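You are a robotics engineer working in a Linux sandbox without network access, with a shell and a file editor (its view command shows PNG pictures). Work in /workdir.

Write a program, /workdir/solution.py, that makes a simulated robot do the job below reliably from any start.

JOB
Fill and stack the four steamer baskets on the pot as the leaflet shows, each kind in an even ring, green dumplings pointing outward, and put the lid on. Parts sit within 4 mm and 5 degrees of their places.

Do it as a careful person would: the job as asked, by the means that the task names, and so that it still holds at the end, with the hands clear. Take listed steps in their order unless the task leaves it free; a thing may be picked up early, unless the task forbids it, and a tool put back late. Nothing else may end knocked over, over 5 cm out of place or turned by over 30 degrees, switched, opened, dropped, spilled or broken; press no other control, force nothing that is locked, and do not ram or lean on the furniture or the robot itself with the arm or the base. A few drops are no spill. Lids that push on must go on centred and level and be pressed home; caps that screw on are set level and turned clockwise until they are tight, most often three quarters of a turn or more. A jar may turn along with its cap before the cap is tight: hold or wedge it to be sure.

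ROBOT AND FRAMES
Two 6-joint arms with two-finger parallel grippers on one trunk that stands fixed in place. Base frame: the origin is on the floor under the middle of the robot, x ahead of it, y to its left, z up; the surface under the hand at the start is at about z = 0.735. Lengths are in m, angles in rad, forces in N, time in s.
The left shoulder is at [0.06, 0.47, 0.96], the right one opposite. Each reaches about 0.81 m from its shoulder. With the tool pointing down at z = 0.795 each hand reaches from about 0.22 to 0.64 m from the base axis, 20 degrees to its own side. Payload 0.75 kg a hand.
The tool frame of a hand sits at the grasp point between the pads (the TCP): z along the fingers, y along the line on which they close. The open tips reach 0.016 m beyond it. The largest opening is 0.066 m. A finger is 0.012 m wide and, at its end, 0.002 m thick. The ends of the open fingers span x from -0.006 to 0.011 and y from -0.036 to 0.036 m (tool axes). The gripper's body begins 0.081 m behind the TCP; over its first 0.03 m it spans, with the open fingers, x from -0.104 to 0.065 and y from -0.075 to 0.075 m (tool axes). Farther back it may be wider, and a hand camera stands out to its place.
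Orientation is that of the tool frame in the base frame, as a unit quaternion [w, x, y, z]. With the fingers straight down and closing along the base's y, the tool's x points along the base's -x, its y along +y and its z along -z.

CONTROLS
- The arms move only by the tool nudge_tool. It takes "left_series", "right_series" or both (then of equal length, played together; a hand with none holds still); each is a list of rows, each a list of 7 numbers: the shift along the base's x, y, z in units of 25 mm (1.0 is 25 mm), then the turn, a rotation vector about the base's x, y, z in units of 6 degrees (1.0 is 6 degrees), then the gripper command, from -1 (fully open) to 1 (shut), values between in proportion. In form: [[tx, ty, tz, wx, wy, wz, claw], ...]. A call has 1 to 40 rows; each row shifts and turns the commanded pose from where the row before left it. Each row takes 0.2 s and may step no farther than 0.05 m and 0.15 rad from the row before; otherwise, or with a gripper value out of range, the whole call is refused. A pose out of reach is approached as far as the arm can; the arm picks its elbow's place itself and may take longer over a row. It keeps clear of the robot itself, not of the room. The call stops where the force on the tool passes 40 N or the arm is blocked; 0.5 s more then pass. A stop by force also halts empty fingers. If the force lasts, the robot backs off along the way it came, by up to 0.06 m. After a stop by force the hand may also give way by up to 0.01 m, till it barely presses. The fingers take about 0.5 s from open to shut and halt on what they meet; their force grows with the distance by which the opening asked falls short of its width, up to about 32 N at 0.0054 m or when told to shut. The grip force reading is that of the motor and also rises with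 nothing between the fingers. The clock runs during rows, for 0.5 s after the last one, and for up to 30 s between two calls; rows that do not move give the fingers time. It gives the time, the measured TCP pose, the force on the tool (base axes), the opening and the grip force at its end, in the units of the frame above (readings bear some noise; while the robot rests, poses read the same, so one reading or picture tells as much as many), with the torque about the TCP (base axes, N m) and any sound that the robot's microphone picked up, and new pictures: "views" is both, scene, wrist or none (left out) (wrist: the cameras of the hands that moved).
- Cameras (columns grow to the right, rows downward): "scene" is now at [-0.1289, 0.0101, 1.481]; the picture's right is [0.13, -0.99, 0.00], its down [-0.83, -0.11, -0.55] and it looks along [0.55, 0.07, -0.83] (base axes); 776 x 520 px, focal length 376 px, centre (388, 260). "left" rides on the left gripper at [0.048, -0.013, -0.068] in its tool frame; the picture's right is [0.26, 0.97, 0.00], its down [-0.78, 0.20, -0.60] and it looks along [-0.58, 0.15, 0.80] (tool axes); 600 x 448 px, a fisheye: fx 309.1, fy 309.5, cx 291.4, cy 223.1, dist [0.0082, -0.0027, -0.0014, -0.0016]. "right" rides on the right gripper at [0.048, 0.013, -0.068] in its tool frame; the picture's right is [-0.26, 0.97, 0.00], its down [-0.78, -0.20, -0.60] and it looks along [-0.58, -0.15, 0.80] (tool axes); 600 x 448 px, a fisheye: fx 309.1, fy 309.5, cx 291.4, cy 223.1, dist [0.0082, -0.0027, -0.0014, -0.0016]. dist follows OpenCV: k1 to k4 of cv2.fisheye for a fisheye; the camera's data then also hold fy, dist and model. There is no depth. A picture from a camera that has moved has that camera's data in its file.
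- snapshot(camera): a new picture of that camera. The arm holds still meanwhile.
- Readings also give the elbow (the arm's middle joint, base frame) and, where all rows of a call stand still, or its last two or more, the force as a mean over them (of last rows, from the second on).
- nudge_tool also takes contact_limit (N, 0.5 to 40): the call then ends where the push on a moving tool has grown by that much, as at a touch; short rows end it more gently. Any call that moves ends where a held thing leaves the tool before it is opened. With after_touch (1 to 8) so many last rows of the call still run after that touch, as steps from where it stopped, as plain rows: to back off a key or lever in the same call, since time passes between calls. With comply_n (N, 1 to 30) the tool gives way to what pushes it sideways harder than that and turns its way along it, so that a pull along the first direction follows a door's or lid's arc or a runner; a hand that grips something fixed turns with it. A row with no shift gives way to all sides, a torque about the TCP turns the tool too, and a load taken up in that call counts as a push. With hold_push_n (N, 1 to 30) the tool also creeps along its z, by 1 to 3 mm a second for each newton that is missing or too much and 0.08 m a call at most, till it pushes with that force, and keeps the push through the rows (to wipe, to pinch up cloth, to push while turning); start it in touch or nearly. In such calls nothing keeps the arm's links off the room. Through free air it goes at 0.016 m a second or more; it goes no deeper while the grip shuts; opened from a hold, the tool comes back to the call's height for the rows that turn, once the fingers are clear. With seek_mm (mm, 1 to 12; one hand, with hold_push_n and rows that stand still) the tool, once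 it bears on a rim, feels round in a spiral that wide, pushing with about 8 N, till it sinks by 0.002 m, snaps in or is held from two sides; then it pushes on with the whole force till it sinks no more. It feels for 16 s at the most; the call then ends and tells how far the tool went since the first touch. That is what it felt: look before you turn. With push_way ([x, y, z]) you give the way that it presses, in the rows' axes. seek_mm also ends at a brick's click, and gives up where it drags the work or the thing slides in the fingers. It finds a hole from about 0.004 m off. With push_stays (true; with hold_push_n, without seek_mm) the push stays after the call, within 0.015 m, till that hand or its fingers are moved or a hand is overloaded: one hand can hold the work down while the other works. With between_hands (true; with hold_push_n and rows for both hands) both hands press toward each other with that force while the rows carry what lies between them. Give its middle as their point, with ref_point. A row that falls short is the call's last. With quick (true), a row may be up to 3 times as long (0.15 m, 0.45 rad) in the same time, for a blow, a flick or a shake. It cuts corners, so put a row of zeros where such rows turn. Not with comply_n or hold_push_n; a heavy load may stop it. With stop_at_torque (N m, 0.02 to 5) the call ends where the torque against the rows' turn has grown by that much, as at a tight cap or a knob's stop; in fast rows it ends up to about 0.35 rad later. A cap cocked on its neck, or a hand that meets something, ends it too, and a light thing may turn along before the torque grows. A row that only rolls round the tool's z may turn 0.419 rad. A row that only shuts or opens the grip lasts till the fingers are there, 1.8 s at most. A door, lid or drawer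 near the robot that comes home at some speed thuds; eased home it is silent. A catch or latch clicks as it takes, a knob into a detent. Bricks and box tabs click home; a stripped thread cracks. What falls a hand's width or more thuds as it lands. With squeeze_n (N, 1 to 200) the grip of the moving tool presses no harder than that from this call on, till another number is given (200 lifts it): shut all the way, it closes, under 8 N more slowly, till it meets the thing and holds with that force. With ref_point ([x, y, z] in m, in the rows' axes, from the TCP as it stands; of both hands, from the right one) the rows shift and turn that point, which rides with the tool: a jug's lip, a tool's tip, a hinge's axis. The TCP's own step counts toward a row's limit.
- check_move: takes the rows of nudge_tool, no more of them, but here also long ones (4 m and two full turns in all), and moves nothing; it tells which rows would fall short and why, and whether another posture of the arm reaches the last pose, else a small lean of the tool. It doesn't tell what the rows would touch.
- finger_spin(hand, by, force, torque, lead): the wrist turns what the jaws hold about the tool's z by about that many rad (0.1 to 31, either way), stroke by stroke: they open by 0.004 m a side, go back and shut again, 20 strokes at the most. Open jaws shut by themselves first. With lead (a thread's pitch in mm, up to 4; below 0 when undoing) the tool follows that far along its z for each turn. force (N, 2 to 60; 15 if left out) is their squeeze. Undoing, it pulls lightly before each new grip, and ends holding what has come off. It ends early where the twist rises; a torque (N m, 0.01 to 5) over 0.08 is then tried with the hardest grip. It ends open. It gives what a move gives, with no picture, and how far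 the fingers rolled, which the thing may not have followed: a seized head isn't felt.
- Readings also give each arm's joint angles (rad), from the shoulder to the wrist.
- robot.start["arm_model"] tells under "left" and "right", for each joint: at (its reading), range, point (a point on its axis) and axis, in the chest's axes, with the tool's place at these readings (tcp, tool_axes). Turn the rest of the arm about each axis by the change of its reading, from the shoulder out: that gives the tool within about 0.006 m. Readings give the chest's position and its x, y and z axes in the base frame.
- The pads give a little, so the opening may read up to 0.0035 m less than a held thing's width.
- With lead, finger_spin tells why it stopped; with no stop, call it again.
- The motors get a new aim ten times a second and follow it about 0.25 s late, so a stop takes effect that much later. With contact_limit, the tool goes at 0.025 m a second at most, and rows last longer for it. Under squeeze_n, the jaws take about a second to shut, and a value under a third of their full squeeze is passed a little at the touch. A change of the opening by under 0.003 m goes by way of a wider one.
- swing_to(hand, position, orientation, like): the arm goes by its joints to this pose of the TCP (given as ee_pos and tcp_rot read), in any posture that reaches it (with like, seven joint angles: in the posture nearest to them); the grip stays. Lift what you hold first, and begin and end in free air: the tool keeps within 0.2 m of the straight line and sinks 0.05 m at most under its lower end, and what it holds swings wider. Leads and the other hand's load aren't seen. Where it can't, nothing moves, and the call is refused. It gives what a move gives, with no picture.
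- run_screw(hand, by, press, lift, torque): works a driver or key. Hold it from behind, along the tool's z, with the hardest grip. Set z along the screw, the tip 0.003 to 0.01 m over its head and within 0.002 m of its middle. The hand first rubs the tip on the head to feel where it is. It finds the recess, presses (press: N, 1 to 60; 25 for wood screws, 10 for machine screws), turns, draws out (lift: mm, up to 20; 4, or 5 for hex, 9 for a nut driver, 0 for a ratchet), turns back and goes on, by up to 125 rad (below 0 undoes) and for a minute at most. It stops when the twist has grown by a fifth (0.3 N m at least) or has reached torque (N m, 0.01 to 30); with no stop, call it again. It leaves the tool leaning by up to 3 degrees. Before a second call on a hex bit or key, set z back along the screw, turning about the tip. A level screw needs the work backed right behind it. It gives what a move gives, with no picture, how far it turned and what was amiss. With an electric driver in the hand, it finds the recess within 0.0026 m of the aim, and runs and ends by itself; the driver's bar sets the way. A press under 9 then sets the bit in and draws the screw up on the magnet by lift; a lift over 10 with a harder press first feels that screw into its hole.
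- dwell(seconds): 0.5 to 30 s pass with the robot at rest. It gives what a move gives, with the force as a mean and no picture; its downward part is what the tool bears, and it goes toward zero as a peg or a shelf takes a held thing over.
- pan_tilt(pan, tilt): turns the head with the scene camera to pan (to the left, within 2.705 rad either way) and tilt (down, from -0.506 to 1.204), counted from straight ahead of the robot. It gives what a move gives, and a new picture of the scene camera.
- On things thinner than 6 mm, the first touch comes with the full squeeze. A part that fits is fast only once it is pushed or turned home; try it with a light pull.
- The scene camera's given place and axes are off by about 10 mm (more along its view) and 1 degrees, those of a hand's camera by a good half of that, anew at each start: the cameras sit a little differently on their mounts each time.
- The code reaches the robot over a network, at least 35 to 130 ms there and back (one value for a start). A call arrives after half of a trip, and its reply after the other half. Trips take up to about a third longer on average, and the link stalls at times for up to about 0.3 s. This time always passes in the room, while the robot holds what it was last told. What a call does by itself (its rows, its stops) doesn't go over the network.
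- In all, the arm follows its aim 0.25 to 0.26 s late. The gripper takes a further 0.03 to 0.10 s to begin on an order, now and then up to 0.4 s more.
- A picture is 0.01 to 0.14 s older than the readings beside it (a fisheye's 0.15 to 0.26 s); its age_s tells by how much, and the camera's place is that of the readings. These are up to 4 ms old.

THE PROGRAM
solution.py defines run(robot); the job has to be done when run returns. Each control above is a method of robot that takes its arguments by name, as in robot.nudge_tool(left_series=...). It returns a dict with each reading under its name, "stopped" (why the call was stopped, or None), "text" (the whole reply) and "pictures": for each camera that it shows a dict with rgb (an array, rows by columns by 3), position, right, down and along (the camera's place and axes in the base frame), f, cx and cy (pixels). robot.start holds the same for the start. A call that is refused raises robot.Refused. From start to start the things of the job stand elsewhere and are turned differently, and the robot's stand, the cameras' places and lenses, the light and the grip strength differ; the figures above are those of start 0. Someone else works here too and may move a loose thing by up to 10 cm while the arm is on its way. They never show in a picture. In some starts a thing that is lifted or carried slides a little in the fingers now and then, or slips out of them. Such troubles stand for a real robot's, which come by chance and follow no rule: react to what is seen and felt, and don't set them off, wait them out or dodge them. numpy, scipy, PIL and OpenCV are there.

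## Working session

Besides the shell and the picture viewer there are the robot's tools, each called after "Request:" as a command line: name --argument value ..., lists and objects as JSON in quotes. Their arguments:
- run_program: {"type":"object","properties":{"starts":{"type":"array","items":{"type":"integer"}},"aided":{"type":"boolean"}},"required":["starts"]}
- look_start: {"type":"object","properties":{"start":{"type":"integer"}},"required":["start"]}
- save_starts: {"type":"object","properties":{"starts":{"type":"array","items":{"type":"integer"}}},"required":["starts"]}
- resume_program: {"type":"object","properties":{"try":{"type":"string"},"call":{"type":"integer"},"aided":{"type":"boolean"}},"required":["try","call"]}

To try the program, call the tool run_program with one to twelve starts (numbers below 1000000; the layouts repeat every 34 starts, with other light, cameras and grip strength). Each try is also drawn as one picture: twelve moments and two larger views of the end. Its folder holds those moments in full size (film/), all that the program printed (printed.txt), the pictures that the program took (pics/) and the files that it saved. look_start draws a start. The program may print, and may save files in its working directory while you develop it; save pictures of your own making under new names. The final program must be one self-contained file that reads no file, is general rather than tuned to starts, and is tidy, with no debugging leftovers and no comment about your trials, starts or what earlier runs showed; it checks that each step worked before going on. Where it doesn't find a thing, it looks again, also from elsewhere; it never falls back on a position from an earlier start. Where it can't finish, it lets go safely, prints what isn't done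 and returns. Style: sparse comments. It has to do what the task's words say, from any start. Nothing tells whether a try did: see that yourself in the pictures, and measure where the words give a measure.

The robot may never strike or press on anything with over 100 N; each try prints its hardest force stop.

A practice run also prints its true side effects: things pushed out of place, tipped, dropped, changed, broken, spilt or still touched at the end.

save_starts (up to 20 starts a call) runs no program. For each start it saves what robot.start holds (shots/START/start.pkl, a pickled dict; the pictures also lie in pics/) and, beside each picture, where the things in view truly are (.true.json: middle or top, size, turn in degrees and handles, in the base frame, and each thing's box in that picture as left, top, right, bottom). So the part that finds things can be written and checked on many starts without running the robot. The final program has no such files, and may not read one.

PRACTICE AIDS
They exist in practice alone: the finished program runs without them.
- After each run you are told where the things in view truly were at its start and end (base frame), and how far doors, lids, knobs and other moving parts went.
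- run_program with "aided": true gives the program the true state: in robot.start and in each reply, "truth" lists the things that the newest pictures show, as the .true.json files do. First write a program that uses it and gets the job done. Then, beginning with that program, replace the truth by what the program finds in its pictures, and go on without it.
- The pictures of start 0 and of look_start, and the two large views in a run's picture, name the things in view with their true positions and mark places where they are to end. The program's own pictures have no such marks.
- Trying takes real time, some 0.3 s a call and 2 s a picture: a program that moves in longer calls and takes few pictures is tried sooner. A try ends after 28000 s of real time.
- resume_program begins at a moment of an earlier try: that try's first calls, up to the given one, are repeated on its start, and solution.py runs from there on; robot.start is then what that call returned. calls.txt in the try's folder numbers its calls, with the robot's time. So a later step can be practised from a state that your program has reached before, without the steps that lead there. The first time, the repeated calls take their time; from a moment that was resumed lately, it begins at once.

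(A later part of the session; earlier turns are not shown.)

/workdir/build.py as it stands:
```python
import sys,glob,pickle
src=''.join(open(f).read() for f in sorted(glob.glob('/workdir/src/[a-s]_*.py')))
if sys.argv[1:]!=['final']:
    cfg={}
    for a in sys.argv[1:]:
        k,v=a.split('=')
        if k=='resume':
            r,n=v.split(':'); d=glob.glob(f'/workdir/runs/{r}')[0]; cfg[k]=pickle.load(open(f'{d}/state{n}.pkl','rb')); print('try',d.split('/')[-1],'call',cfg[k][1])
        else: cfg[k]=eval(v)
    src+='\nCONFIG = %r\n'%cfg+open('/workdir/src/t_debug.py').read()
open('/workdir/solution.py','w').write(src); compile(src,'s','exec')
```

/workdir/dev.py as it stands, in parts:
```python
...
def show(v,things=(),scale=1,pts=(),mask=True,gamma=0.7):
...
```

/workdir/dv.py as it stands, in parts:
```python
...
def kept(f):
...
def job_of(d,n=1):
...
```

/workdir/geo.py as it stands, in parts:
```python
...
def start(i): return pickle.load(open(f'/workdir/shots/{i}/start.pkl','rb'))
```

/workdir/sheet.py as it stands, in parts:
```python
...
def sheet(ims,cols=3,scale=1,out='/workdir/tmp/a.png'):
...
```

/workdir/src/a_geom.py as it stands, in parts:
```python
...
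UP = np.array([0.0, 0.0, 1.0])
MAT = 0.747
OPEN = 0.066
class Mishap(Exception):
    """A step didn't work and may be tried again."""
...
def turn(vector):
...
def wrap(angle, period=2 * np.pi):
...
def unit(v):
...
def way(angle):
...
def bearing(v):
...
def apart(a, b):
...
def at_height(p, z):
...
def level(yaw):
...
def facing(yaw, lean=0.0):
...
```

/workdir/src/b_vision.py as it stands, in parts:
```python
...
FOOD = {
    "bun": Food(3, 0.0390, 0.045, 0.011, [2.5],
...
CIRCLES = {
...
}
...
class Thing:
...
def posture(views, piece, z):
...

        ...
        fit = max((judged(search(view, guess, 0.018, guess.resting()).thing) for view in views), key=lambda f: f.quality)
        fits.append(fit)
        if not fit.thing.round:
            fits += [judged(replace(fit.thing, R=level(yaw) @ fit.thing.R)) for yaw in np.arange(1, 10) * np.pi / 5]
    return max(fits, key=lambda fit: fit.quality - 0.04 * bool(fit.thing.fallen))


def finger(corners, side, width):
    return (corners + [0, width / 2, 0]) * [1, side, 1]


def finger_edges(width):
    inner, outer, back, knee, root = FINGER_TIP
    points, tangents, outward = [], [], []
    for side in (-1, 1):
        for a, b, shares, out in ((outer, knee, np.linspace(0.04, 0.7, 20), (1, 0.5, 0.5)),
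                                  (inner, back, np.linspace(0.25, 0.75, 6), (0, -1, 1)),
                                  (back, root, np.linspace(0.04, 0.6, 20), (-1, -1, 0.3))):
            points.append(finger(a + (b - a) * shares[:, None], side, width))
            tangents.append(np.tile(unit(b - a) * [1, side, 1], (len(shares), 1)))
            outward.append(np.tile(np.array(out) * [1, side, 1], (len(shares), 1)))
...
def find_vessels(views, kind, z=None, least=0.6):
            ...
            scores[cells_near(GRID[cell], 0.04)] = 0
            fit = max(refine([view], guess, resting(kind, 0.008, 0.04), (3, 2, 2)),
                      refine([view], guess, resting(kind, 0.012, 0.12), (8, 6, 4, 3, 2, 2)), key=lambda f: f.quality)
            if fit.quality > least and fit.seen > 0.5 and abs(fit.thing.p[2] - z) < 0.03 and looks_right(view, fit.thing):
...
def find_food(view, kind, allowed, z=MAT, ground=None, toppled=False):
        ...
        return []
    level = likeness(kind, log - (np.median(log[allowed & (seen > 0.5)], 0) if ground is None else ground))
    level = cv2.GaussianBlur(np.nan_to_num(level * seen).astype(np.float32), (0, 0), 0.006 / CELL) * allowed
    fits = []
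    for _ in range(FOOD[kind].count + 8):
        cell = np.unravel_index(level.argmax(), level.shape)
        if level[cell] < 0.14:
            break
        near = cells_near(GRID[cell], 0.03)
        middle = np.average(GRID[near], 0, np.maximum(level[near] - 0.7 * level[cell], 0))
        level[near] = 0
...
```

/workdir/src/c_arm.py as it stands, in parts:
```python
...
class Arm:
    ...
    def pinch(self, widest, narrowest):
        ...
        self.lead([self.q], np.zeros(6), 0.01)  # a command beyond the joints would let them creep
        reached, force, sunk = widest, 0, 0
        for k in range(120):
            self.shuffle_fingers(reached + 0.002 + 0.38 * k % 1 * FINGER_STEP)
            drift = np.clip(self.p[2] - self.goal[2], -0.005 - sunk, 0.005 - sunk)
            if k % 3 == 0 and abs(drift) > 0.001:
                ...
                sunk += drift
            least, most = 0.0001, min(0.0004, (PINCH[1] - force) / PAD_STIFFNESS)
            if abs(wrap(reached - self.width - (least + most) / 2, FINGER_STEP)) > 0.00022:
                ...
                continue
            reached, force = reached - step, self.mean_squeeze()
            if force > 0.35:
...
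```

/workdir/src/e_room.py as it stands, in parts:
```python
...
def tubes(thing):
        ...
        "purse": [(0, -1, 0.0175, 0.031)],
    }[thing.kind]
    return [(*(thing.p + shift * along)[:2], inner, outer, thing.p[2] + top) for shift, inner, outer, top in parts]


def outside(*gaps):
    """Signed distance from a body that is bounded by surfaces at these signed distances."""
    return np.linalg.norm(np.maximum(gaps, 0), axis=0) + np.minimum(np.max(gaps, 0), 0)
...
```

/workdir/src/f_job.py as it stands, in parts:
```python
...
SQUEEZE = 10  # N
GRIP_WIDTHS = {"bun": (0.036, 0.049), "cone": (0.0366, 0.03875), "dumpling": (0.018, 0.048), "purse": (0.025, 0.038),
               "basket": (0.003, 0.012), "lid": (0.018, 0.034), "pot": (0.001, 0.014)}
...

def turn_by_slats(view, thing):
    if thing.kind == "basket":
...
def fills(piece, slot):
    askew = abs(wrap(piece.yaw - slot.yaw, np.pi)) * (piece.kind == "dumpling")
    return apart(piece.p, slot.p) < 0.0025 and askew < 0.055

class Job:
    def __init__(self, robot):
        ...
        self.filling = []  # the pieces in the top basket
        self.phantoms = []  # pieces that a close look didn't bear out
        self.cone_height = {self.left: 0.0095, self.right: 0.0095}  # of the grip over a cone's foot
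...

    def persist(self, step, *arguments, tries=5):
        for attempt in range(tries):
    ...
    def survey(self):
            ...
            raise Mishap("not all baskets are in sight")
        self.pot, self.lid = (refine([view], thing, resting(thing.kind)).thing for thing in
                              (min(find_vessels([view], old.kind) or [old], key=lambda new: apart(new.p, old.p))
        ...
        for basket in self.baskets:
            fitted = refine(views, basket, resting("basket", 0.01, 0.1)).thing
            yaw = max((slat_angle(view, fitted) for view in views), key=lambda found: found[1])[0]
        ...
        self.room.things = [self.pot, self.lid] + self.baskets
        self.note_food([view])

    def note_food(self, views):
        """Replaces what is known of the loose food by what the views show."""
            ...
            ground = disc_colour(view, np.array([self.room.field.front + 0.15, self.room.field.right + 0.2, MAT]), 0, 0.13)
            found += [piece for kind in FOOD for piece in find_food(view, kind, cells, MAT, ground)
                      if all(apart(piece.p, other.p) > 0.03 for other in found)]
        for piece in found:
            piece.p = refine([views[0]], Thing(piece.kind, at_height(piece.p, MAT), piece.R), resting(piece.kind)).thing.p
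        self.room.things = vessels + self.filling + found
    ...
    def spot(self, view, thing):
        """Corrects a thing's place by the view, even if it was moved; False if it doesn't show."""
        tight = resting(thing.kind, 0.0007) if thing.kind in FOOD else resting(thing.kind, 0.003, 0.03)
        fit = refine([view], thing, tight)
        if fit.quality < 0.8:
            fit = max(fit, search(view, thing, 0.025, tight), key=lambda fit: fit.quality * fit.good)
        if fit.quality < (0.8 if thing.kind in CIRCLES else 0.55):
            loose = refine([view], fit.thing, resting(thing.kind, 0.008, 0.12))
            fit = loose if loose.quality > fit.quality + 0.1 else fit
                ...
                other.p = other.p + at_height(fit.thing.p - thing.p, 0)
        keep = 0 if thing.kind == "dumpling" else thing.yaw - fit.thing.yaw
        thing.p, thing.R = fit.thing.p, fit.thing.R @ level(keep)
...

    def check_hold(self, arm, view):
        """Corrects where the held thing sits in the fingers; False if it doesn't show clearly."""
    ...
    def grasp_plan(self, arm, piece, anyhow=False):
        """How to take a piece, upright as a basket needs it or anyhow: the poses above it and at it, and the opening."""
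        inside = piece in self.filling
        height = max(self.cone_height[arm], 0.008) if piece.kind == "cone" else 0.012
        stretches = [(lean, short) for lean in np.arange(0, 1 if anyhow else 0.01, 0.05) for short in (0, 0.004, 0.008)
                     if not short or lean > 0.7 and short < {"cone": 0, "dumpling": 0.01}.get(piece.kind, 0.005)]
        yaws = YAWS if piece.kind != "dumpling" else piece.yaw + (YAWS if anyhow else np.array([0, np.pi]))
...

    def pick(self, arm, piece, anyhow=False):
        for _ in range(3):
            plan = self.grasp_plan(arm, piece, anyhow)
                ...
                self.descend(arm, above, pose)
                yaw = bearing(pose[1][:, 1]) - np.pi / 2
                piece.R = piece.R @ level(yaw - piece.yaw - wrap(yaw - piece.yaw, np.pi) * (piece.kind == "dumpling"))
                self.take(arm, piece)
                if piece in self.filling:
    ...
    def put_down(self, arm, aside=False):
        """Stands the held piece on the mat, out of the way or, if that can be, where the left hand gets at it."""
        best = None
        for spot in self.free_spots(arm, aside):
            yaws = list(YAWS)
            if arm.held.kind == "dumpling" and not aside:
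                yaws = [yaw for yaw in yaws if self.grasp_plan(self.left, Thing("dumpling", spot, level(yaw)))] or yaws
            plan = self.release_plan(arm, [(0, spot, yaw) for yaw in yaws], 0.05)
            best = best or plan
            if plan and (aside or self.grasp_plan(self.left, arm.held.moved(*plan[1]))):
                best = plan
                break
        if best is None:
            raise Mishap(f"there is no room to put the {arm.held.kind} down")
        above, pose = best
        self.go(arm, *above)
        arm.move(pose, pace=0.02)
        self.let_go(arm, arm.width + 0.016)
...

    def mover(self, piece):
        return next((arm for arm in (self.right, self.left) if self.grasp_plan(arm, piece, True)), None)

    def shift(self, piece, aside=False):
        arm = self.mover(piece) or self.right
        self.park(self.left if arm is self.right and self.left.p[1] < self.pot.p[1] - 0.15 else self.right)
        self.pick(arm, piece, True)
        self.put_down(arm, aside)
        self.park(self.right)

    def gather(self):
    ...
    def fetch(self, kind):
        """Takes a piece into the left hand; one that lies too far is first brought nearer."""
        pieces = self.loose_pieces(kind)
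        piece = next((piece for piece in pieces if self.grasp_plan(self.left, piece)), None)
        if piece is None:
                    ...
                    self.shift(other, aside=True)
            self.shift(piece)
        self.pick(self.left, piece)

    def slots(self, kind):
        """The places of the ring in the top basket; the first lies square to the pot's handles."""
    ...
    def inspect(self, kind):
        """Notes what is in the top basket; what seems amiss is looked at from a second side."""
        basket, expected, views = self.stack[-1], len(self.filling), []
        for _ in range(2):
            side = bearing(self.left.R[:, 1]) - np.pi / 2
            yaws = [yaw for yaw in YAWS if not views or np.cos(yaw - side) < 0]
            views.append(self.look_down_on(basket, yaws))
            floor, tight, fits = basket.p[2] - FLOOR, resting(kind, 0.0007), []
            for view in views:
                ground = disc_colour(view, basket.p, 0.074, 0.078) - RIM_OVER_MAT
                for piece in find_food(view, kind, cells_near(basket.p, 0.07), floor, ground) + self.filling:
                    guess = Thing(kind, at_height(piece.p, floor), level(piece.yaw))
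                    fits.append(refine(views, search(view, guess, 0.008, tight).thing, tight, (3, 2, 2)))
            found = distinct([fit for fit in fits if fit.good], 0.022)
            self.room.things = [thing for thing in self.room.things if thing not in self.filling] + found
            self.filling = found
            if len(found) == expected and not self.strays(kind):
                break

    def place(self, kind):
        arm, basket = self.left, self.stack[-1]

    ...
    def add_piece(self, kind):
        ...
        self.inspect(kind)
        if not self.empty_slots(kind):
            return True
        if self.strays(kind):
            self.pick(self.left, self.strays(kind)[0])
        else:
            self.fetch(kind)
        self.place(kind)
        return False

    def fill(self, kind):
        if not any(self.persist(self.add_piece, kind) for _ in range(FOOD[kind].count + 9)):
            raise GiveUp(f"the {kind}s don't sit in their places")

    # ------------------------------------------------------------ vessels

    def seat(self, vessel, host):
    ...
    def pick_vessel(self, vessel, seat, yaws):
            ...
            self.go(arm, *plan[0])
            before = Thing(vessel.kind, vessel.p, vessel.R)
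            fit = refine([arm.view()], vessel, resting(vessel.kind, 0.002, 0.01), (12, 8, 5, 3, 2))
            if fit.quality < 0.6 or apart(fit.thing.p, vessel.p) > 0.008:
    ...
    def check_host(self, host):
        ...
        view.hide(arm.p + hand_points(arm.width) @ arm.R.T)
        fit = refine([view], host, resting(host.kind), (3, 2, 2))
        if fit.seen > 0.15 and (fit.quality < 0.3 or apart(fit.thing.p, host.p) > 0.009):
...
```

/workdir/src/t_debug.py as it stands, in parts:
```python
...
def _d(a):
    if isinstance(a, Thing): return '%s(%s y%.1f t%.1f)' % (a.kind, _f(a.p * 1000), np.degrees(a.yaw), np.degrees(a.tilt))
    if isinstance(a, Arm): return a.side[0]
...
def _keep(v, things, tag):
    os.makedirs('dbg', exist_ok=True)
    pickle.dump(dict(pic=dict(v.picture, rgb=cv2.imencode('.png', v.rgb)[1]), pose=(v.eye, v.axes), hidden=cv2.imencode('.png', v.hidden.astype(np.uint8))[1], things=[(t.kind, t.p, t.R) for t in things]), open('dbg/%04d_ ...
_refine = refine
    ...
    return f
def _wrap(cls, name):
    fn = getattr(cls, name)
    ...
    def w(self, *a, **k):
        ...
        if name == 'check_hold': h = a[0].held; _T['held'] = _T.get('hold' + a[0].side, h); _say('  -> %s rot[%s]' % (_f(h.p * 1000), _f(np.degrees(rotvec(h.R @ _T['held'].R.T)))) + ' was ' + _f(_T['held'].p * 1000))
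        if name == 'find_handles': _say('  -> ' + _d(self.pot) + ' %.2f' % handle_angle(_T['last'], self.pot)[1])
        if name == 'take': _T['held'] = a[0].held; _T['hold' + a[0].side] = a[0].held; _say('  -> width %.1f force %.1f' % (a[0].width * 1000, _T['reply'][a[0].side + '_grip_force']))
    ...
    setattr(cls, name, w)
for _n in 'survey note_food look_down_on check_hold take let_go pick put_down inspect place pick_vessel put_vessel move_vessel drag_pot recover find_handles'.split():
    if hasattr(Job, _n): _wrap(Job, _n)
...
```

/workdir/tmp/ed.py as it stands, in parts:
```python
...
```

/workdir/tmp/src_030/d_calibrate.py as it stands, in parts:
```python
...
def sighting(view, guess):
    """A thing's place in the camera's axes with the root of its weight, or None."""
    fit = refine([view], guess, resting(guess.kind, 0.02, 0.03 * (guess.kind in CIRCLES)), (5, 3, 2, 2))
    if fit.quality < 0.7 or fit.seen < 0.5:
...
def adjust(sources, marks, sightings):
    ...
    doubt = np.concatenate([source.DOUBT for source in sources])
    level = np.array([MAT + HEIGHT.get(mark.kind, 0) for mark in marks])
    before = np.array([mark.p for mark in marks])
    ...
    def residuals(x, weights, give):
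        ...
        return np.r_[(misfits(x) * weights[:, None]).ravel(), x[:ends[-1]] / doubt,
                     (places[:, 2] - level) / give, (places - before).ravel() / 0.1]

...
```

```bash
cd /workdir; cat > tmp/p2.py <<'E'
import sys; sys.path.insert(0,'tmp')
from ed import sub
sub('V','refine([view], guess, resting(kind, 0.008, 0.04), (3, 2, 2))','refine([view], guess, guess.resting(0.008, 0.04), (3, 2, 2))')
sub('V','refine([view], guess, resting(kind, 0.012, 0.12), (8','refine([view], guess, guess.resting(0.012, 0.12), (8')
sub('C','resting(guess.kind, 0.02,','guess.resting(0.02,')
sub('C','level = np.array','heights = np.array'); sub('C','- level)','- heights)',0)
sub('V','    level = likeness(','    score = likeness(')
sub('V','    level = cv2.GaussianBlur(np.nan_to_num(level * seen)','    score = cv2.GaussianBlur(np.nan_to_num(score * seen)')
sub('V','level.argmax(), level.shape','score.argmax(), score.shape'); sub('V','level[cell]','score[cell]',0); sub('V','level[near]','score[near]',0)
sub('J','thing, resting(thing.kind)).thing for','thing, thing.resting()).thing for')
sub('J','basket, resting("basket", ','basket, basket.resting(',0)
sub('J','''            piece.p = refine([views[0]], Thing(piece.kind, at_height(piece.p, MAT), piece.R), resting(piece.kind)).thing.p''',
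'''            piece.p = refine([views[0]], replace(piece, p=at_height(piece.p, MAT)), piece.resting()).thing.p''')
sub('J','resting(thing.kind, 0.0007) if thing.kind in FOOD else resting(thing.kind, 0.003, 0.03)','thing.resting(0.0007) if thing.kind in FOOD else thing.resting(0.003, 0.03)')
sub('J','resting(thing.kind, 0.008, 0.12)','thing.resting(0.008, 0.12)')
sub('J','resting(vessel.kind, 0.002, 0.01)','vessel.resting(0.002, 0.01)')
sub('J','resting(host.kind)','host.resting()')
sub('J','before = Thing(vessel.kind, vessel.p, vessel.R)','before = replace(vessel)')
sub('J','"bun": (0.036, 0.049), "cone": (0.0366, 0.03875), "dumpling": (0.018, 0.048), "purse": (0.025, 0.038),','"bun": (0.028, 0.049), "cone": (0.0366, 0.03875), "dumpling": (0.018, 0.054), "purse": (0.025, 0.042),')
sub('J','return apart(piece.p, slot.p) < 0.0025 and askew < 0.055','return apart(piece.p, slot.p) < 0.0025 and askew < 0.055 and not piece.fallen')
sub('J','''def turn_by_slats(''','''def over_mat(pose):
    return pose[0][2] + (HAND_BODY @ pose[1][2]).min() > MAT + 0.003


def turn_by_slats(''')
sub('J','''        self.phantoms = []  # pieces''','''        self.standing = []  # places of loose pieces that are known to be upright
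        self.phantoms = []  # pieces''')
sub('J','''        self.note_food([view])

    def note_food(self, views):''','''        self.standing = [piece.p for piece in self.note_food([view])]

    def note_food(self, views):''')
sub('J','find_food(view, kind, cells, MAT, ground)\n','find_food(view, kind, cells, MAT, ground, len(views) > 1)\n')
sub('J','''        fit = refine([view], thing, tight)
        if fit.quality < 0.8:''','''        if thing.fallen:
            fit = refine([view], thing, tight * [1, 1, 1, 0, 0, 0.1], (12, 8, 5, 3, 2))
            thing.p = fit.thing.p
            return fit.quality > 0.4
        fit = refine([view], thing, tight)
        if fit.quality < 0.8:''')
sub('J','keep = 0 if thing.kind == "dumpling" else thing.yaw - fit.thing.yaw','keep = (thing.yaw - fit.thing.yaw) * thing.round')
sub('J','''    def check_hold(self''','''    def examine(self, piece):
        """Looks at a loose piece from three sides to tell whether it stands, or how it lies."""
        arm = min((self.left, self.right), key=lambda arm: apart(piece.p, arm.shoulder) + 0.04 * (arm is self.left))
        self.make_way(arm)
        arm.opening, views = OPEN, []
        for _ in range(3):
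            options = []
            for yaw in YAWS:
                repeat = max((way(yaw) @ unit(at_height(piece.p - view.eye, 0)) for view in views), default=0)
                for height in (0.06, 0.09, 0.13):
                    p = at_height(piece.p - 0.75 * height * way(yaw), MAT + height)
                    pose = arm.pulled_in(p, facing(yaw))
                    short = p - pose[0]
                    options.append((repeat + 10 * height + 20 * np.linalg.norm(short) - 12 * short @ way(yaw), [pose]))
            plan = self.room.choose(arm, options, hand_points(OPEN))
            if plan is None:
                raise Mishap(f"the {arm.side} hand can't get near the {piece.kind}")
            self.go(arm, *plan[0])
            views.append(arm.view())
        fit = posture(views, piece, MAT)
        if fit.quality < 0.45:
            self.phantoms.append(piece)
            raise Mishap(f"the {piece.kind} isn't where it was")
        piece.p, piece.R, piece.fallen = fit.thing.p, fit.thing.R, fit.thing.fallen

    def check_hold(self''')
sub('J','''        inside = piece in self.filling
        height = max''','''        inside = piece in self.filling
        if piece.fallen:
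            return self.lying_plan(arm, piece, anyhow)
        height = max''')
sub('J','''    def pick(self, arm, piece, anyhow=False):
''','''    def lying_plan(self, arm, piece, anyhow):
        """The same for a toppled piece; unless anyhow, the hand leans so that it can then swing the piece upright."""
        waist = piece.p + lying(piece.kind, piece.fallen)[1] * UP
        swing = np.pi / 2 if piece.round else min(piece.fallen, 1.8)
        if not anyhow:
            grasps = [(-abs(lean), yaw, lean) for yaw in (YAWS if piece.round else [0]) for less in (0, 0.05, 0.1, 0.15)
                      for yaw, lean in ((yaw, less - 0.44 * swing), (yaw + np.pi, 0.55 * swing - less))]
        else:
            askew = 0.3 if piece.kind == "cone" else 1
            grasps = [(3 * lean + 2 * abs(np.sin(yaw)), yaw, lean) for yaw in YAWS if abs(np.sin(yaw)) <= askew
                      for lean in np.arange(0, 0.01 if piece in self.filling else 1, 0.1)]
        for margin in (0.016, 0.008):
            openings = {}
            for cost, yaw, lean in grasps:
                R = facing(piece.yaw + yaw, lean)
                span = (piece.body() - waist) @ R[:, 1]
                pose = gripping(waist + (span.max() + span.min()) / 2 * R[:, 1], R)
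                above = pose[0] + 0.056 * UP - 0.02 * at_height(R[:, 2], 0), R
                if over_mat(pose):
                    openings.setdefault(min(round(np.ptp(span) + margin, 3), OPEN), []).append((cost, [above, pose]))
            for opening, options in sorted(openings.items(), key=lambda item: min(cost for cost, _ in item[1])):
                plan = self.room.choose(arm, options, hand_points(opening), [piece])
                if plan:
                    return *plan, opening
        return None

    def pick(self, arm, piece, anyhow=False):
        self.standing = [p for p in self.standing if apart(p, piece.p) > 0.02]
''')
sub('J','''                yaw = bearing(pose[1][:, 1]) - np.pi / 2
                piece.R = piece.R @ level(yaw - piece.yaw - wrap(yaw - piece.yaw, np.pi) * (piece.kind == "dumpling"))
''','''                twist = bearing(pose[1][:, 1]) - np.pi / 2 - piece.yaw
                if piece.round or not piece.fallen:
                    piece.R = piece.R @ level(twist - wrap(twist, np.pi) * (not piece.round))
''')
sub('J','''        best = None
        for spot in self.free_spots(arm, aside):
            yaws = list(YAWS)
            if arm.held.kind == "dumpling" and not aside:
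                yaws = [yaw for yaw in yaws if self.grasp_plan(self.left, Thing("dumpling", spot, level(yaw)))] or yaws
            plan = self.release_plan(arm, [(0, spot, yaw) for yaw in yaws], 0.05)
            best = best or plan
            if plan and (aside or self.grasp_plan(self.left, arm.held.moved(*plan[1]))):
                best = plan
                break
        if best is None:
            raise Mishap(f"there is no room to put the {arm.held.kind} down")
        above, pose = best
        self.go(arm, *above)
''','''        def handy(piece):
            return self.grasp_plan(self.left, piece) or piece.fallen and self.grasp_plan(self.right, piece)

        best = None
        for spot in self.free_spots(arm, aside):
            yaws = list(YAWS)
            if not arm.held.round and not aside:
                yaws = [yaw for yaw in yaws if handy(replace(arm.held, p=spot, R=level(yaw)))] or yaws
            plan = self.release_plan(arm, [(0, spot, yaw) for yaw in yaws], 0.05)
            best = best or plan
            if plan and (aside or handy(arm.held.moved(*plan[1]))):
                best = plan
                break
        if best is None:
            raise Mishap(f"there is no room to put the {arm.held.kind} down")
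        self.release(arm, *best)

    def release(self, arm, above, pose):
        self.go(arm, *above)
''')
sub('J','''    def mover(self, piece):
        return next((arm for arm in (self.right, self.left) if self.grasp_plan(arm, piece, True)), None)

    def shift(self, piece, aside=False):
        arm = self.mover(piece) or self.right
        self.park(self.left if arm is self.right and self.left.p[1] < self.pot.p[1] - 0.15 else self.right)
        self.pick(arm, piece, True)
        self.put_down(arm, aside)
        self.park(self.right)
''','''    def mover(self, piece, anyhow=True):
        return next((arm for arm in (self.right, self.left) if self.grasp_plan(arm, piece, anyhow)), None)

    def make_way(self, arm):
        if arm is self.left:
            self.park(self.right)
        elif self.left.p[1] < self.pot.p[1] - 0.15:
            self.park(self.left)

    def shift(self, piece, aside=False):
        arm = self.mover(piece) or self.right
        self.make_way(arm)
        self.pick(arm, piece, True)
        self.put_down(arm, aside)
        self.park(self.right)

    def stand_up(self, piece):
        """Swings a toppled piece round in the hand, far enough that it settles on its foot."""
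        arm = self.mover(piece, anyhow=False)
        if arm is None:
            return self.shift(piece)
        self.make_way(arm)
        self.pick(arm, piece)
        held, options = arm.held, []
        swing = np.pi / 2 if piece.round else min(piece.fallen, 2)
        for rank, spot in enumerate(self.free_spots(arm, False)):
            for less in np.arange(0, 0.41, 0.05):
                body = replace(piece, p=0 * UP, R=turn([0, less - swing, 0]))
                foot = at_height(body.body().mean(0), body.body()[:, 2].min())
                for yaw in YAWS:
                    R = level(yaw) @ body.R @ held.R.T
                    poses = [(spot + drop * UP - level(yaw) @ foot - R @ held.p, R) for drop in (0.001, 0.004, 0.007)]
                    options += [(0.02 * rank + 3 * less + 0.2 * k, [raised(pose, 0.05), pose])
                                for k, pose in enumerate(poses) if over_mat(pose)][:1]
        plan = self.room.choose(arm, options, hand_points(arm.width + 0.016))
        if plan is None:
            raise Mishap(f"there is no room to stand the {piece.kind} up")
        self.release(arm, *plan)
        self.park(self.right)
''')
sub('J','''        """Takes a piece into the left hand; one that lies too far is first brought nearer."""
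        pieces = self.loose_pieces(kind)
''','''        """Takes a piece into the left hand, first bringing it nearer if need be; a toppled one is only stood up."""
        pieces = self.loose_pieces(kind)
        for piece in pieces:
            if all(apart(piece.p, p) > 0.006 for p in self.standing):
                self.examine(piece)
                if piece.fallen:
                    return self.stand_up(piece)
                self.standing.append(piece.p)
            piece.fallen = 0
''')
sub('J','''            self.shift(piece)
        self.pick(self.left, piece)
''','''            self.shift(piece)
        self.make_way(self.left)
        self.pick(self.left, piece)
''')
sub('J','''        basket, expected, views = self.stack[-1], len(self.filling), []
        for _ in range(2):
            side = bearing(self.left.R[:, 1]) - np.pi / 2
            yaws = [yaw for yaw in YAWS if not views or np.cos(yaw - side) < 0]
            views.append(self.look_down_on(basket, yaws))
            floor, tight, fits = basket.p[2] - FLOOR, resting(kind, 0.0007), []
            for view in views:
                ground = disc_colour(view, basket.p, 0.074, 0.078) - RIM_OVER_MAT
                for piece in find_food(view, kind, cells_near(basket.p, 0.07), floor, ground) + self.filling:
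                    guess = Thing(kind, at_height(piece.p, floor), level(piece.yaw))
                    fits.append(refine(views, search(view, guess, 0.008, tight).thing, tight, (3, 2, 2)))
            found = distinct([fit for fit in fits if fit.good], 0.022)
            self.room.things = [thing for thing in self.room.things if thing not in self.filling] + found
            self.filling = found
            if len(found) == expected and not self.strays(kind):
                break
''','''        basket, expected, views = self.stack[-1], len(self.filling), []
        for _ in range(2):
            side = bearing(self.left.R[:, 1]) - np.pi / 2
            yaws = [yaw for yaw in YAWS if not views or np.cos(yaw - side) < 0]
            views.append(self.look_down_on(basket, yaws))
            found, doubtful = contents(views, basket, kind, self.filling)
            self.room.things = [thing for thing in self.room.things if thing not in self.filling] + found
            self.filling = found
            if len(found) == expected and not doubtful and not self.strays(kind):
                return
        for piece in self.strays(kind) + doubtful:
            fit = posture(views, piece, basket.p[2] - FLOOR)
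            alone = all(apart(fit.thing.p, other.p) > 0.022 for other in self.filling if other is not piece)
            if piece in self.filling and fit.thing.fallen:
                piece.p, piece.R, piece.fallen = fit.thing.p, fit.thing.R, fit.thing.fallen
            elif piece not in self.filling and fit.good and alone and len(self.filling) < FOOD[kind].count:
                self.filling.append(fit.thing)
                self.room.things.append(fit.thing)
''')
sub('V','''            fits.append(fit)
                break
    return distinct(fits, 0.02)
''','''            fits.append(fit)
                break
    return distinct(fits, 0.02)


def contents(views, basket, kind, expected):
    """The pieces that stand in a basket, and what else looks like one."""
    floor, fits, seen = basket.p[2] - FLOOR, [], []
    for view in views:
        ground = disc_colour(view, basket.p, 0.074, 0.078) - RIM_OVER_MAT
        pieces = find_food(view, kind, cells_near(basket.p, 0.07), floor, ground, True)
        seen += pieces
        for piece in pieces + expected:
            guess = Thing(kind, at_height(piece.p, floor), level(piece.yaw))
            tight = guess.resting(0.0007)
            fits.append(refine(views, search(view, guess, 0.008, tight).thing, tight, (3, 2, 2)))
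    found = distinct([fit for fit in fits if fit.good], 0.022)
    return found, [piece for piece in seen if all(apart(piece.p, other.p) > 0.022 for other in found)]
''')
sub('J','''        if not self.empty_slots(kind):
            return True
        if self.strays(kind):
            self.pick(self.left, self.strays(kind)[0])
        else:
            self.fetch(kind)
        self.place(kind)
        return False
''','''        if not self.empty_slots(kind):
            return True
        strays = sorted(self.strays(kind), key=lambda piece: -piece.fallen)
        stray = next((piece for piece in strays if self.grasp_plan(self.left, piece, bool(piece.fallen))), None)
        if strays:
            stray = stray or strays[0]
            self.pick(self.left, stray, bool(stray.fallen))
        else:
            self.fetch(kind)
        if self.left.held and self.left.held.fallen:
            self.put_down(self.left)
        elif self.left.held:
            self.place(kind)
        return False
''')
sub('J','range(FOOD[kind].count + 9)','range(FOOD[kind].count + 16)')
sub('J','''arguments, tries=5)''','''arguments, tries=7)''')
sub('E','''    }[thing.kind]
''','''    }[thing.kind]
    if thing.fallen:
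        body = thing.body()
        middle = (body.max(0) + body.min(0)) / 2
        return [(*middle[:2], -1, 0.9 * np.hypot(*(body - middle)[:, :2].T).max(), body[:, 2].max())]
''')
sub('A','''        reached, force, sunk = widest, 0, 0
        for k in range(120):
            self.shuffle_fingers(reached + 0.002 + 0.38 * k % 1 * FINGER_STEP)
''','''        reached, force, sunk, idle = widest, 0, 0, 0
        for k in range(120):
            idle += 1
            if idle > 18 and force > LIGHT_HOLD + 0.1 or idle > 36:
                return force > LIGHT_HOLD
            self.shuffle_fingers(reached + 0.002 + (0.38 * k % 1 + idle // 9 * 0.47) * FINGER_STEP)
''')
sub('A','least, most = 0.0001, min(','least, most = 0.0001 if idle < 9 else 0.00006, min(')
sub('A','reached, force = reached - step, self.mean_squeeze()','reached, force, idle = reached - step, self.mean_squeeze(), 0')
sub('T',"'survey note_food look_down_on","'survey examine stand_up note_food look_down_on")
sub('T',"        if name == 'find_handles'","        if name == 'examine': _say('  -> ' + _d(a[0]))\n        if name == 'find_handles'")
sub('T',"'%s(%s y%.1f t%.1f)' % (a.kind, _f(a.p * 1000), np.degrees(a.yaw), np.degrees(a.tilt))","'%s(%s y%.1f t%.1f%s)' % (a.kind, _f(a.p * 1000), np.degrees(a.yaw), np.degrees(a.tilt), ' FALLEN%.0f' % np.degrees(a.fallen) if a.fallen else '')")
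sub('T',"things=[(t.kind, t.p, t.R) for t in things]","things=[(t.kind, t.p, t.R, t.fallen) for t in things]")
sub('T',"def _wrap(cls, name):","""_posture = posture
def posture(views, piece, z):
    t = time.process_time(); f = _posture(views, piece, z)
    _say('posture %s q%.2f %.1fs' % (_d(f.thing), f.quality, time.process_time() - t))
    for v in views: _keep(v, [piece, f.thing], 'posture')
    return f
def experiment(job):
    job.persist(job.survey)
    order = list(FOOD); k0 = int(1e4 * abs(job.robot.start['left_ee_pos'][0])) % 4
    for kind in [order[k0], order[(k0 + 2) % 4], order[(k0 + 1) % 4]]:
        if _T['t'] > 330: break
        try:
            arm = job.right; job.park(job.left)
            pieces = job.loose_pieces(kind); best = None
            for piece in pieces:
                ys = piece.yaw + np.array([np.pi / 2, -np.pi / 2]) if kind == 'dumpling' else YAWS
                op = [(0, [raised(g, 0.056), g]) for y in ys for g in [gripping(piece.p + 0.014 * UP, facing(y, 0.8))]]
                w = min(FOOD[kind].width + 0.016 + 0.024 * (kind == 'dumpling'), OPEN)
                best = job.room.choose(arm, op, hand_points(w), [piece])
                if best: break
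            if not best: _say('no topple plan ' + kind); continue
            arm.opening = w; job.go(arm, *best[0]); b = piece.p; job.spot(arm.view(), piece)
            above, pose = [(p + piece.p - b, R) for p, R in best]; job.descend(arm, above, pose); job.take(arm, piece); arm.move(above, pace=0.02)
            rng = np.random.default_rng(k0 + int(_T['t']))
            spots = job.free_spots(arm, False)
            op = [(rng.random(), [raised(g, 0.04), g]) for sp in spots for y in YAWS for g in [gripping(sp + 0.03 * UP, facing(y, -0.85))]]
            job.release(arm, *job.room.choose(arm, op, hand_points(w))); job.standing = [p for p in job.standing if apart(p, b) > 0.02]
            _say('TOPPLED ' + kind)
            def fix():
                for piece in job.loose_pieces(kind):
                    if all(apart(piece.p, p) > 0.006 for p in job.standing):
                        job.examine(piece)
                        if piece.fallen: return job.stand_up(piece)
                        job.standing.append(piece.p)
                return True
            print(kind, [job.persist(fix, tries=2) for _ in range(2)], round(_T['t']))
        except Exception as e:
            _say(traceback.format_exc()); print('FAILED', kind, repr(e))
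            job.withdraw()
def _wrap(cls, name):""")
E
python3 tmp/p2.py && python3 build.py exp=1 && cat > tmp/o1.py <<'E'
import sys; sys.path.insert(0,'.')
from dv import *
def two(run,a,b):
    d=f'/workdir/runs/{run}/dbg'; V=[kept(glob.glob(f'{d}/{n:04d}_spot.pkl')[0]) for n in (a,b)]
    return [v for v,_ in V],V[-1][1][1]
ims=[]
for run,a,b in (('043_start5',349,351),('043_start5',372,374),('043_start10',255,257),('043_start10',347,349)):
    views,basket=two(run,a,b); t=time.time()
    found,doubt=contents(views,basket,'bun',[]); fs=[posture(views,p,basket.p[2]-FLOOR) for p in found+doubt]
    print(run,len(found),len(doubt),[(f.thing.p.round(3).tolist(),round(np.degrees(f.thing.yaw)),f.thing.fallen,round(f.quality,2)) for f in fs],time.time()-t)
    ims+=[show(v,[f.thing for f in fs],1,mask=False)[:300,100:500] for v in views]
sheet(ims,4)
E
python3 tmp/o1.py
```

```text
043_start5 2 2 [([0.408, 0.18, 0.828], 0, 0, np.float64(0.7)), ([0.347, 0.149, 0.828], 0, 0, np.float64(0.72)), ([0.365, 0.187, 0.829], 169, 2.5, np.float64(0.68)), ([0.365, 0.187, 0.829], 167, 2.5, np.float64(0.7))] 1.3775403499603271
043_start5 2 2 [([0.408, 0.18, 0.827], 0, 0, np.float64(0.66)), ([0.346, 0.149, 0.828], 0, 0, np.float64(0.64)), ([0.364, 0.186, 0.827], 178, 2.5, np.float64(0.74)), ([0.364, 0.186, 0.827], 178, 2.5, np.float64(0.74))] 1.3320715427398682
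043_start10 0 6 [([0.367, 0.242, 0.828], -18, 2.5, np.float64(0.97)), ([0.34, 0.185, 0.828], 86, 2.5, np.float64(0.63)), ([0.413, 0.255, 0.828], -151, 2.5, np.float64(0.62)), ([0.366, 0.242, 0.828], -21, 2.5, np.float64(0.97)), ([0.34, 0.185, 0.828], 86, 2.5, np.float64(0.64)), ([0.413, 0.255, 0.828], -150, 2.5, np.float64(0.6))] 2.0017054080963135
043_start10 0 6 [([0.366, 0.242, 0.828], -16, 2.5, np.float64(0.91)), ([0.34, 0.185, 0.829], -133, 2.5, np.float64(0.83)), ([0.413, 0.255, 0.827], -145, 2.5, np.float64(0.64)), ([0.34, 0.185, 0.829], -137, 2.5, np.float64(0.81)), ([0.413, 0.255, 0.827], -137, 2.5, np.float64(0.65)), ([0.366, 0.242, 0.828], -16, 2.5, np.float64(0.92))] 1.9437789916992188
```

View /workdir/tmp/a.png

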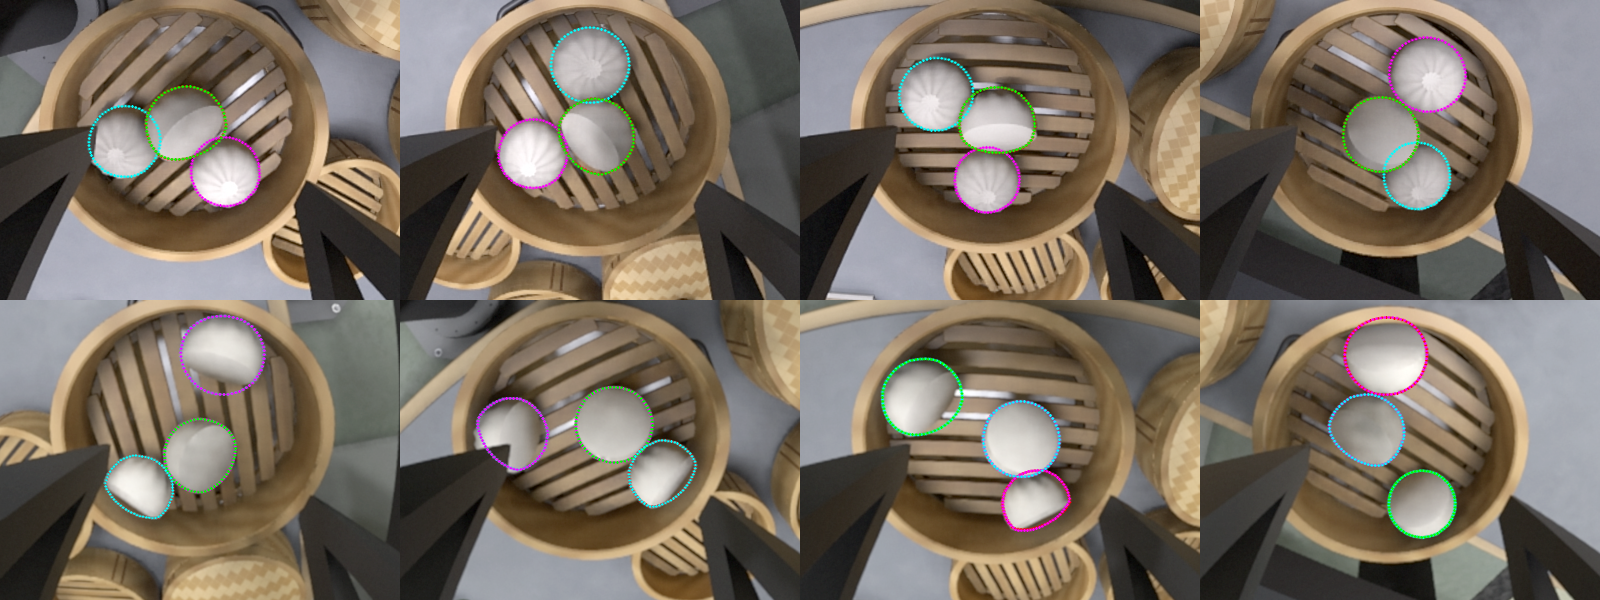

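```bash
cd /workdir; cat > tmp/o2.py <<'E'
import sys; sys.path.insert(0,'.')
from dv import *
job=job_of('/workdir/runs/043_start5',7); job.standing=[]
job.room.things=[t for t in job.room.things if t.kind in CIRCLES]
for kind in FOOD:
  for fallen in FOOD[kind].falls:
    print(kind,fallen,'waist %.1f'%(lying(kind,fallen)[1]*1000))
    for p in ((0.35,0.0),(0.40,-0.15),(0.55,-0.2)):
        s=''; t=time.time()
        for yaw in YAWS[::3]:
            piece=Thing(kind,np.array([*p,MAT]),level(yaw),fallen)
            for arm in (job.right,job.left):
                pl=job.grasp_plan(arm,piece)
                s+=(arm.side[0]+'%+3.0f'%np.degrees(-np.arcsin(pl[1][1][2,0]))) if pl else '  - '
            s+='|'
        print(p,s,'%.1f'%(time.time()-t))
    # release
    for arm in (job.right,job.left):
      for yaw in YAWS[::4]:
        piece=Thing(kind,np.array([0.36,-0.03,MAT]),level(yaw),fallen); pl=job.grasp_plan(arm,piece)
        if not pl: continue
        job.mover=lambda *a,**k:arm; job.make_way=job.park=lambda *a:None
        def pick(a,pc): a.held=pc.seen_from(*pl[1]); a.width=FOOD[kind].width; a.q=a.joints(*pl[0]); a.p,a.R=pl[0]
        def rel(a,above,pose):
            h=a.held.moved(*pose); r=job.room.route(a,*above); print('   ',arm.side[0],'lean %.0f -> %.0f, left over %.0f drop %.1f route %d'%(np.degrees(-np.arcsin(pl[1][1][2,0])),np.degrees(-np.arcsin(pose[1][2,0])),np.degrees(fallen-h.tilt),(h.body()[:,2].min()-MAT)*1000,len(r)),pose[0].round(2),'%.1fs'%(time.time()-t))
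        job.pick=pick; job.release=rel; t=time.time()
        try: job.stand_up(piece)
        except Mishap as e: print('   ',e)
        arm.held=None
E
timeout 500 python3 tmp/o2.py
```

```text
Traceback (most recent call last):
  File "/workdir/tmp/o2.py", line 3, in <module>
    job=job_of('/workdir/runs/043_start5',7); job.standing=[]
  File "/workdir/dv.py", line 15, in job_of
    job=U(io.BytesIO(pickle.load(open(f'{d}/state{n}.pkl','rb'))[2])).load(); job.room.attempt=0; return job
                                 ~~~~^^^^^^^^^^^^^^^^^^^^^^^^^^
FileNotFoundError: [Errno 2] No such file or directory: '/workdir/runs/043_start5/state7.pkl'
```

```bash
cd /workdir; sed -i 's/043_start5/043_start26/' tmp/o2.py; timeout 500 python3 tmp/o2.py
```

```text
bun 2.5 waist 22.2
(0.35, 0.0) r+54l+54|r-43  - |r+54  - |r+54l-45|r+57l+57|r-45  - |r+57  - |r+57l-43| 0.2
(0.4, -0.15) r+54  - |  -   - |r+54  - |r+57l-45|r+57  - |  -   - |r+57  - |r+57l+54| 0.2
(0.55, -0.2) r+54  - |r+48  - |r+54  - |r+57  - |r+57  - |r-45  - |r+57  - |r+54  - | 0.1
    there is no room to stand the bun up
    there is no room to stand the bun up
    r lean 57 -> -44, left over 43 drop 1.0 route 1 [ 0.35 -0.01  0.77] 0.3s
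    r lean 57 -> -44, left over 43 drop 1.0 route 1 [ 0.34 -0.01  0.77] 0.3s
    there is no room to stand the bun up
    l lean 57 -> -44, left over 43 drop 1.0 route 1 [ 0.34 -0.01  0.77] 0.6s
cone 1.95 waist 19.3
(0.35, 0.0) r+54l+54|r-43  - |r+54  - |r+54l-45|r-45l+51|r-45  - |r+51  - |r+51l-43| 0.2
(0.4, -0.15) r+54  - |  -   - |r+54  - |r+54l+51|r-45  - |  -   - |r+51  - |r+51l+54| 0.1
(0.55, -0.2) r+54  - |r+48  - |r+54  - |r-45  - |r-45  - |r-45  - |r+51  - |r+54  - | 0.1
    there is no room to stand the cone up
    there is no room to stand the cone up
    r lean -45 -> 49, left over 17 drop 1.0 route 1 [ 0.35 -0.01  0.77] 0.3s
    r lean 51 -> -41, left over 20 drop 1.0 route 1 [ 0.34 -0.01  0.77] 0.3s
    there is no room to stand the cone up
    l lean 51 -> -41, left over 20 drop 1.0 route 1 [ 0.34 -0.01  0.77] 0.6s
dumpling 2.06 waist 12.4
(0.35, 0.0) r-43l+48|r-43  - |r+48  - |r+48l-40|r+51l+51|r-40  - |r+51  - |r+51l-43| 0.1
(0.4, -0.15) r-43  - |  -   - |r+48  - |r+48l+51|r+51  - |  -   - |r+51  - |r+51l+48| 0.1
(0.55, -0.2) r-43  - |r+48  - |r+48  - |r+51  - |r+51  - |r-40  - |r+51  - |r-43  - | 0.1
    there is no room to stand the dumpling up
    there is no room to stand the dumpling up
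    r lean 51 -> -41, left over 26 drop 1.0 route 1 [ 0.35 -0.01  0.77] 0.3s
    r lean 51 -> -41, left over 26 drop 1.0 route 1 [ 0.34 -0.    0.77] 0.3s
    there is no room to stand the dumpling up
    l lean 51 -> -41, left over 26 drop 1.0 route 1 [ 0.34 -0.    0.77] 0.6s
purse 1.5707963267948966 waist 17.1
(0.35, 0.0) r+47l+47|r-31l-31|r+47  - |r+47l+44|r+50l+50|r+44  - |r+50  - |r+50l+47| 0.2
(0.4, -0.15) r+44  - |  -   - |r+47  - |r+47l+50|r+41  - |r-31  - |r+50  - |r+50l+47| 0.1
(0.55, -0.2) r+47  - |r+47  - |r+47  - |r+50  - |r+50  - |r+44  - |r+50  - |r+47  - | 0.1
    there is no room to stand the purse up
    there is no room to stand the purse up
    there is no room to stand the purse up
    r lean 50 -> -40, left over 0 drop 1.0 route 1 [ 0.35 -0.01  0.77] 0.3s
    r lean 50 -> -40, left over 0 drop 1.0 route 1 [ 0.34 -0.    0.77] 0.3s
    there is no room to stand the purse up
    l lean 50 -> -40, left over 0 drop 1.0 route 1 [ 0.34 -0.    0.77] 0.5s
purse 3.141592653589793 waist 19.0
(0.35, 0.0) r+50l+50|r+50l+50|r+50l+50|r+50l+50|r+50l+50|r+50l+50|r+50l+50|r+50l+50| 0.7
(0.4, -0.15) r+50l+50|r+50l+50|r+50l+50|r+50l+50|r+50l+50|r+50l+50|r+50l+50|r+50l+50| 0.7
(0.55, -0.2) r+50  - |r+50  - |r+50  - |r+50  - |r+50  - |r+50  - |r+50  - |r+50  - | 0.5
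    r lean 50 -> -7, left over 104 drop 7.0 route 3 [0.34 0.01 0.78] 1.9s
    there is no room to stand the purse up
    there is no room to stand the purse up
    there is no room to stand the purse up
    r lean 50 -> -7, left over 104 drop 7.0 route 1 [ 0.34 -0.01  0.78] 1.4s
    r lean 50 -> -40, left over 90 drop 1.0 route 1 [ 0.34 -0.01  0.77] 0.3s
    there is no room to stand the purse up
    there is no room to stand the purse up
    there is no room to stand the purse up
    l lean 50 -> -39, left over 90 drop 1.0 route 1 [ 0.34 -0.01  0.77] 0.4s
    l lean 50 -> -25, left over 93 drop 4.0 route 1 [0.34 0.01 0.77] 3.5s
    there is no room to stand the purse up
```

```bash
cd /workdir; python3 - <<'E'
import sys; sys.path.insert(0,'tmp')
from ed import sub
sub('J','''            grasps = [(-abs(lean), yaw, lean) for yaw in (YAWS if piece.round else [0]) for less in (0, 0.05, 0.1, 0.15)
                      for yaw, lean in ((yaw, less - 0.44 * swing), (yaw + np.pi, 0.55 * swing - less))]
''','''            grasps = [(less, yaw + side, lean) for yaw in (YAWS if piece.round else [0]) for less in (0, 0.04, 0.08, 0.12)
                      for side, lean in ((0, less - 0.44 * swing), (np.pi, 0.55 * swing - less))]
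''')
E
timeout 500 python3 tmp/o2.py; python3 build.py exp=1
```

```text
bun 2.5 waist 22.2
(0.35, 0.0)   -   - |  -   - |  -   - |  - l-45|r-45l-45|r-45  - |r-45  - |r-45  - | 0.2
(0.4, -0.15) r-41  - |  -   - |r-43  - |r-45l-45|r-45  - |  -   - |r-45  - |r-45  - | 0.2
(0.55, -0.2)   -   - |  -   - |  -   - |r-45  - |r-45  - |r-45  - |r-45  - |  -   - | 0.1
    r lean -45 -> 55, left over 43 drop 1.0 route 1 [ 0.36 -0.01  0.78] 0.3s
    r lean 57 -> -44, left over 43 drop 1.0 route 1 [ 0.34 -0.01  0.77] 0.3s
    l lean -45 -> 55, left over 43 drop 1.0 route 1 [ 0.34 -0.    0.78] 0.6s
cone 1.95 waist 19.3
(0.35, 0.0)   -   - |  -   - |  -   - |  - l-45|r-45l-45|r-45  - |r+54  - |r+54  - | 0.2
(0.4, -0.15) r-41  - |  -   - |r-43  - |r-45l-45|r-45  - |  -   - |r+54  - |r+54  - | 0.1
(0.55, -0.2)   -   - |  -   - |  -   - |r-45  - |r-45  - |r-45  - |r+54  - |  -   - | 0.0
    r lean -45 -> 49, left over 17 drop 1.0 route 1 [ 0.35 -0.01  0.77] 0.3s
    r lean 54 -> -40, left over 17 drop 1.0 route 1 [ 0.34 -0.01  0.77] 0.3s
    l lean -45 -> 49, left over 17 drop 1.0 route 1 [ 0.34 -0.    0.77] 0.7s
dumpling 2.06 waist 12.4
(0.35, 0.0)   -   - |  -   - |  -   - |  - l-41|r-41l-41|r-41  - |r+50  - |r+50  - | 0.1
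(0.4, -0.15) r-41  - |  -   - |r-41  - |r-41l-41|r-41  - |  -   - |r+50  - |r+50  - | 0.1
(0.55, -0.2)   -   - |  -   - |  -   - |r-41  - |r-41  - |r-41  - |r+50  - |  -   - | 0.0
    r lean -41 -> 51, left over 26 drop 1.0 route 1 [ 0.35 -0.01  0.77] 0.2s
    r lean 50 -> -42, left over 26 drop 1.0 route 1 [ 0.34 -0.    0.77] 0.3s
    l lean -41 -> 51, left over 26 drop 1.0 route 1 [ 0.34 -0.    0.77] 0.4s
purse 1.5707963267948966 waist 17.1
(0.35, 0.0)   -   - |  -   - |  -   - |r-33l-33|r-40l-40|r-33l-33|r+50  - |r+50  - | 0.2
(0.4, -0.15) r-40  - |r-33  - |r-40  - |r-40l-40|r-40  - |  -   - |r+50  - |r+50  - | 0.2
(0.55, -0.2)   -   - |  -   - |  -   - |r-40  - |r-40  - |r+47  - |r+50  - |  -   - | 0.0
    r lean -40 -> 50, left over 0 drop 1.0 route 1 [ 0.35 -0.01  0.77] 0.3s
    r lean 50 -> -40, left over 0 drop 1.0 route 1 [ 0.34 -0.    0.77] 0.3s
    l lean -40 -> 50, left over 0 drop 1.0 route 1 [ 0.34 -0.    0.77] 0.5s
purse 3.141592653589793 waist 19.0
(0.35, 0.0) r+50l-40|r+50l-40|r+50l-40|r+50l-40|r+50l-40|r+50l-40|r+50l-40|r+50l-40| 1.4
(0.4, -0.15) r+50l+50|r+50l+50|r+50l+50|r+50l+50|r+50l+50|r+50l+50|r+50l+50|r+50l+50| 1.3
(0.55, -0.2) r+50  - |r+50  - |r+50  - |r+50  - |r+50  - |r+50  - |r+50  - |r+50  - | 0.8
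    r lean 50 -> -7, left over 104 drop 7.0 route 3 [0.34 0.01 0.78] 1.9s
    there is no room to stand the purse up
    there is no room to stand the purse up
    there is no room to stand the purse up
    r lean 50 -> -7, left over 104 drop 7.0 route 1 [ 0.34 -0.01  0.78] 1.5s
    r lean 50 -> -40, left over 90 drop 1.0 route 1 [ 0.34 -0.01  0.77] 0.3s
    there is no room to stand the purse up
    there is no room to stand the purse up
    l lean -40 -> 10, left over 107 drop 4.0 route 1 [0.34 0.   0.78] 1.5s
    l lean -40 -> 50, left over 90 drop 1.0 route 1 [ 0.34 -0.    0.77] 0.4s
    l lean -40 -> 10, left over 107 drop 4.0 route 1 [ 0.34 -0.    0.78] 1.5s
    there is no room to stand the purse up
```

```bash
cd /workdir; python3 - <<'E'
import sys; sys.path.insert(0,'tmp')
from ed import sub
sub('J','''            grasps = [(less, yaw + side, lean) for yaw in (YAWS if piece.round else [0]) for less in (0, 0.04, 0.08, 0.12)
                      for side, lean in ((0, less - 0.44 * swing), (np.pi, 0.55 * swing - less))]
''','''            leans = [(yaw, -0.44 * swing) for yaw in YAWS] if piece.round else [(0, -0.44 * swing), (np.pi, 0.55 * swing)]
            grasps = [(less, yaw, lean - less * np.sign(lean)) for yaw, lean in leans for less in (0, 0.04, 0.08, 0.12)]
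''')
sub('T',"if _T['t'] > 330: break","if _T['t'] > 290: break")
E
python3 build.py exp=1
```

```text
(no output)
```

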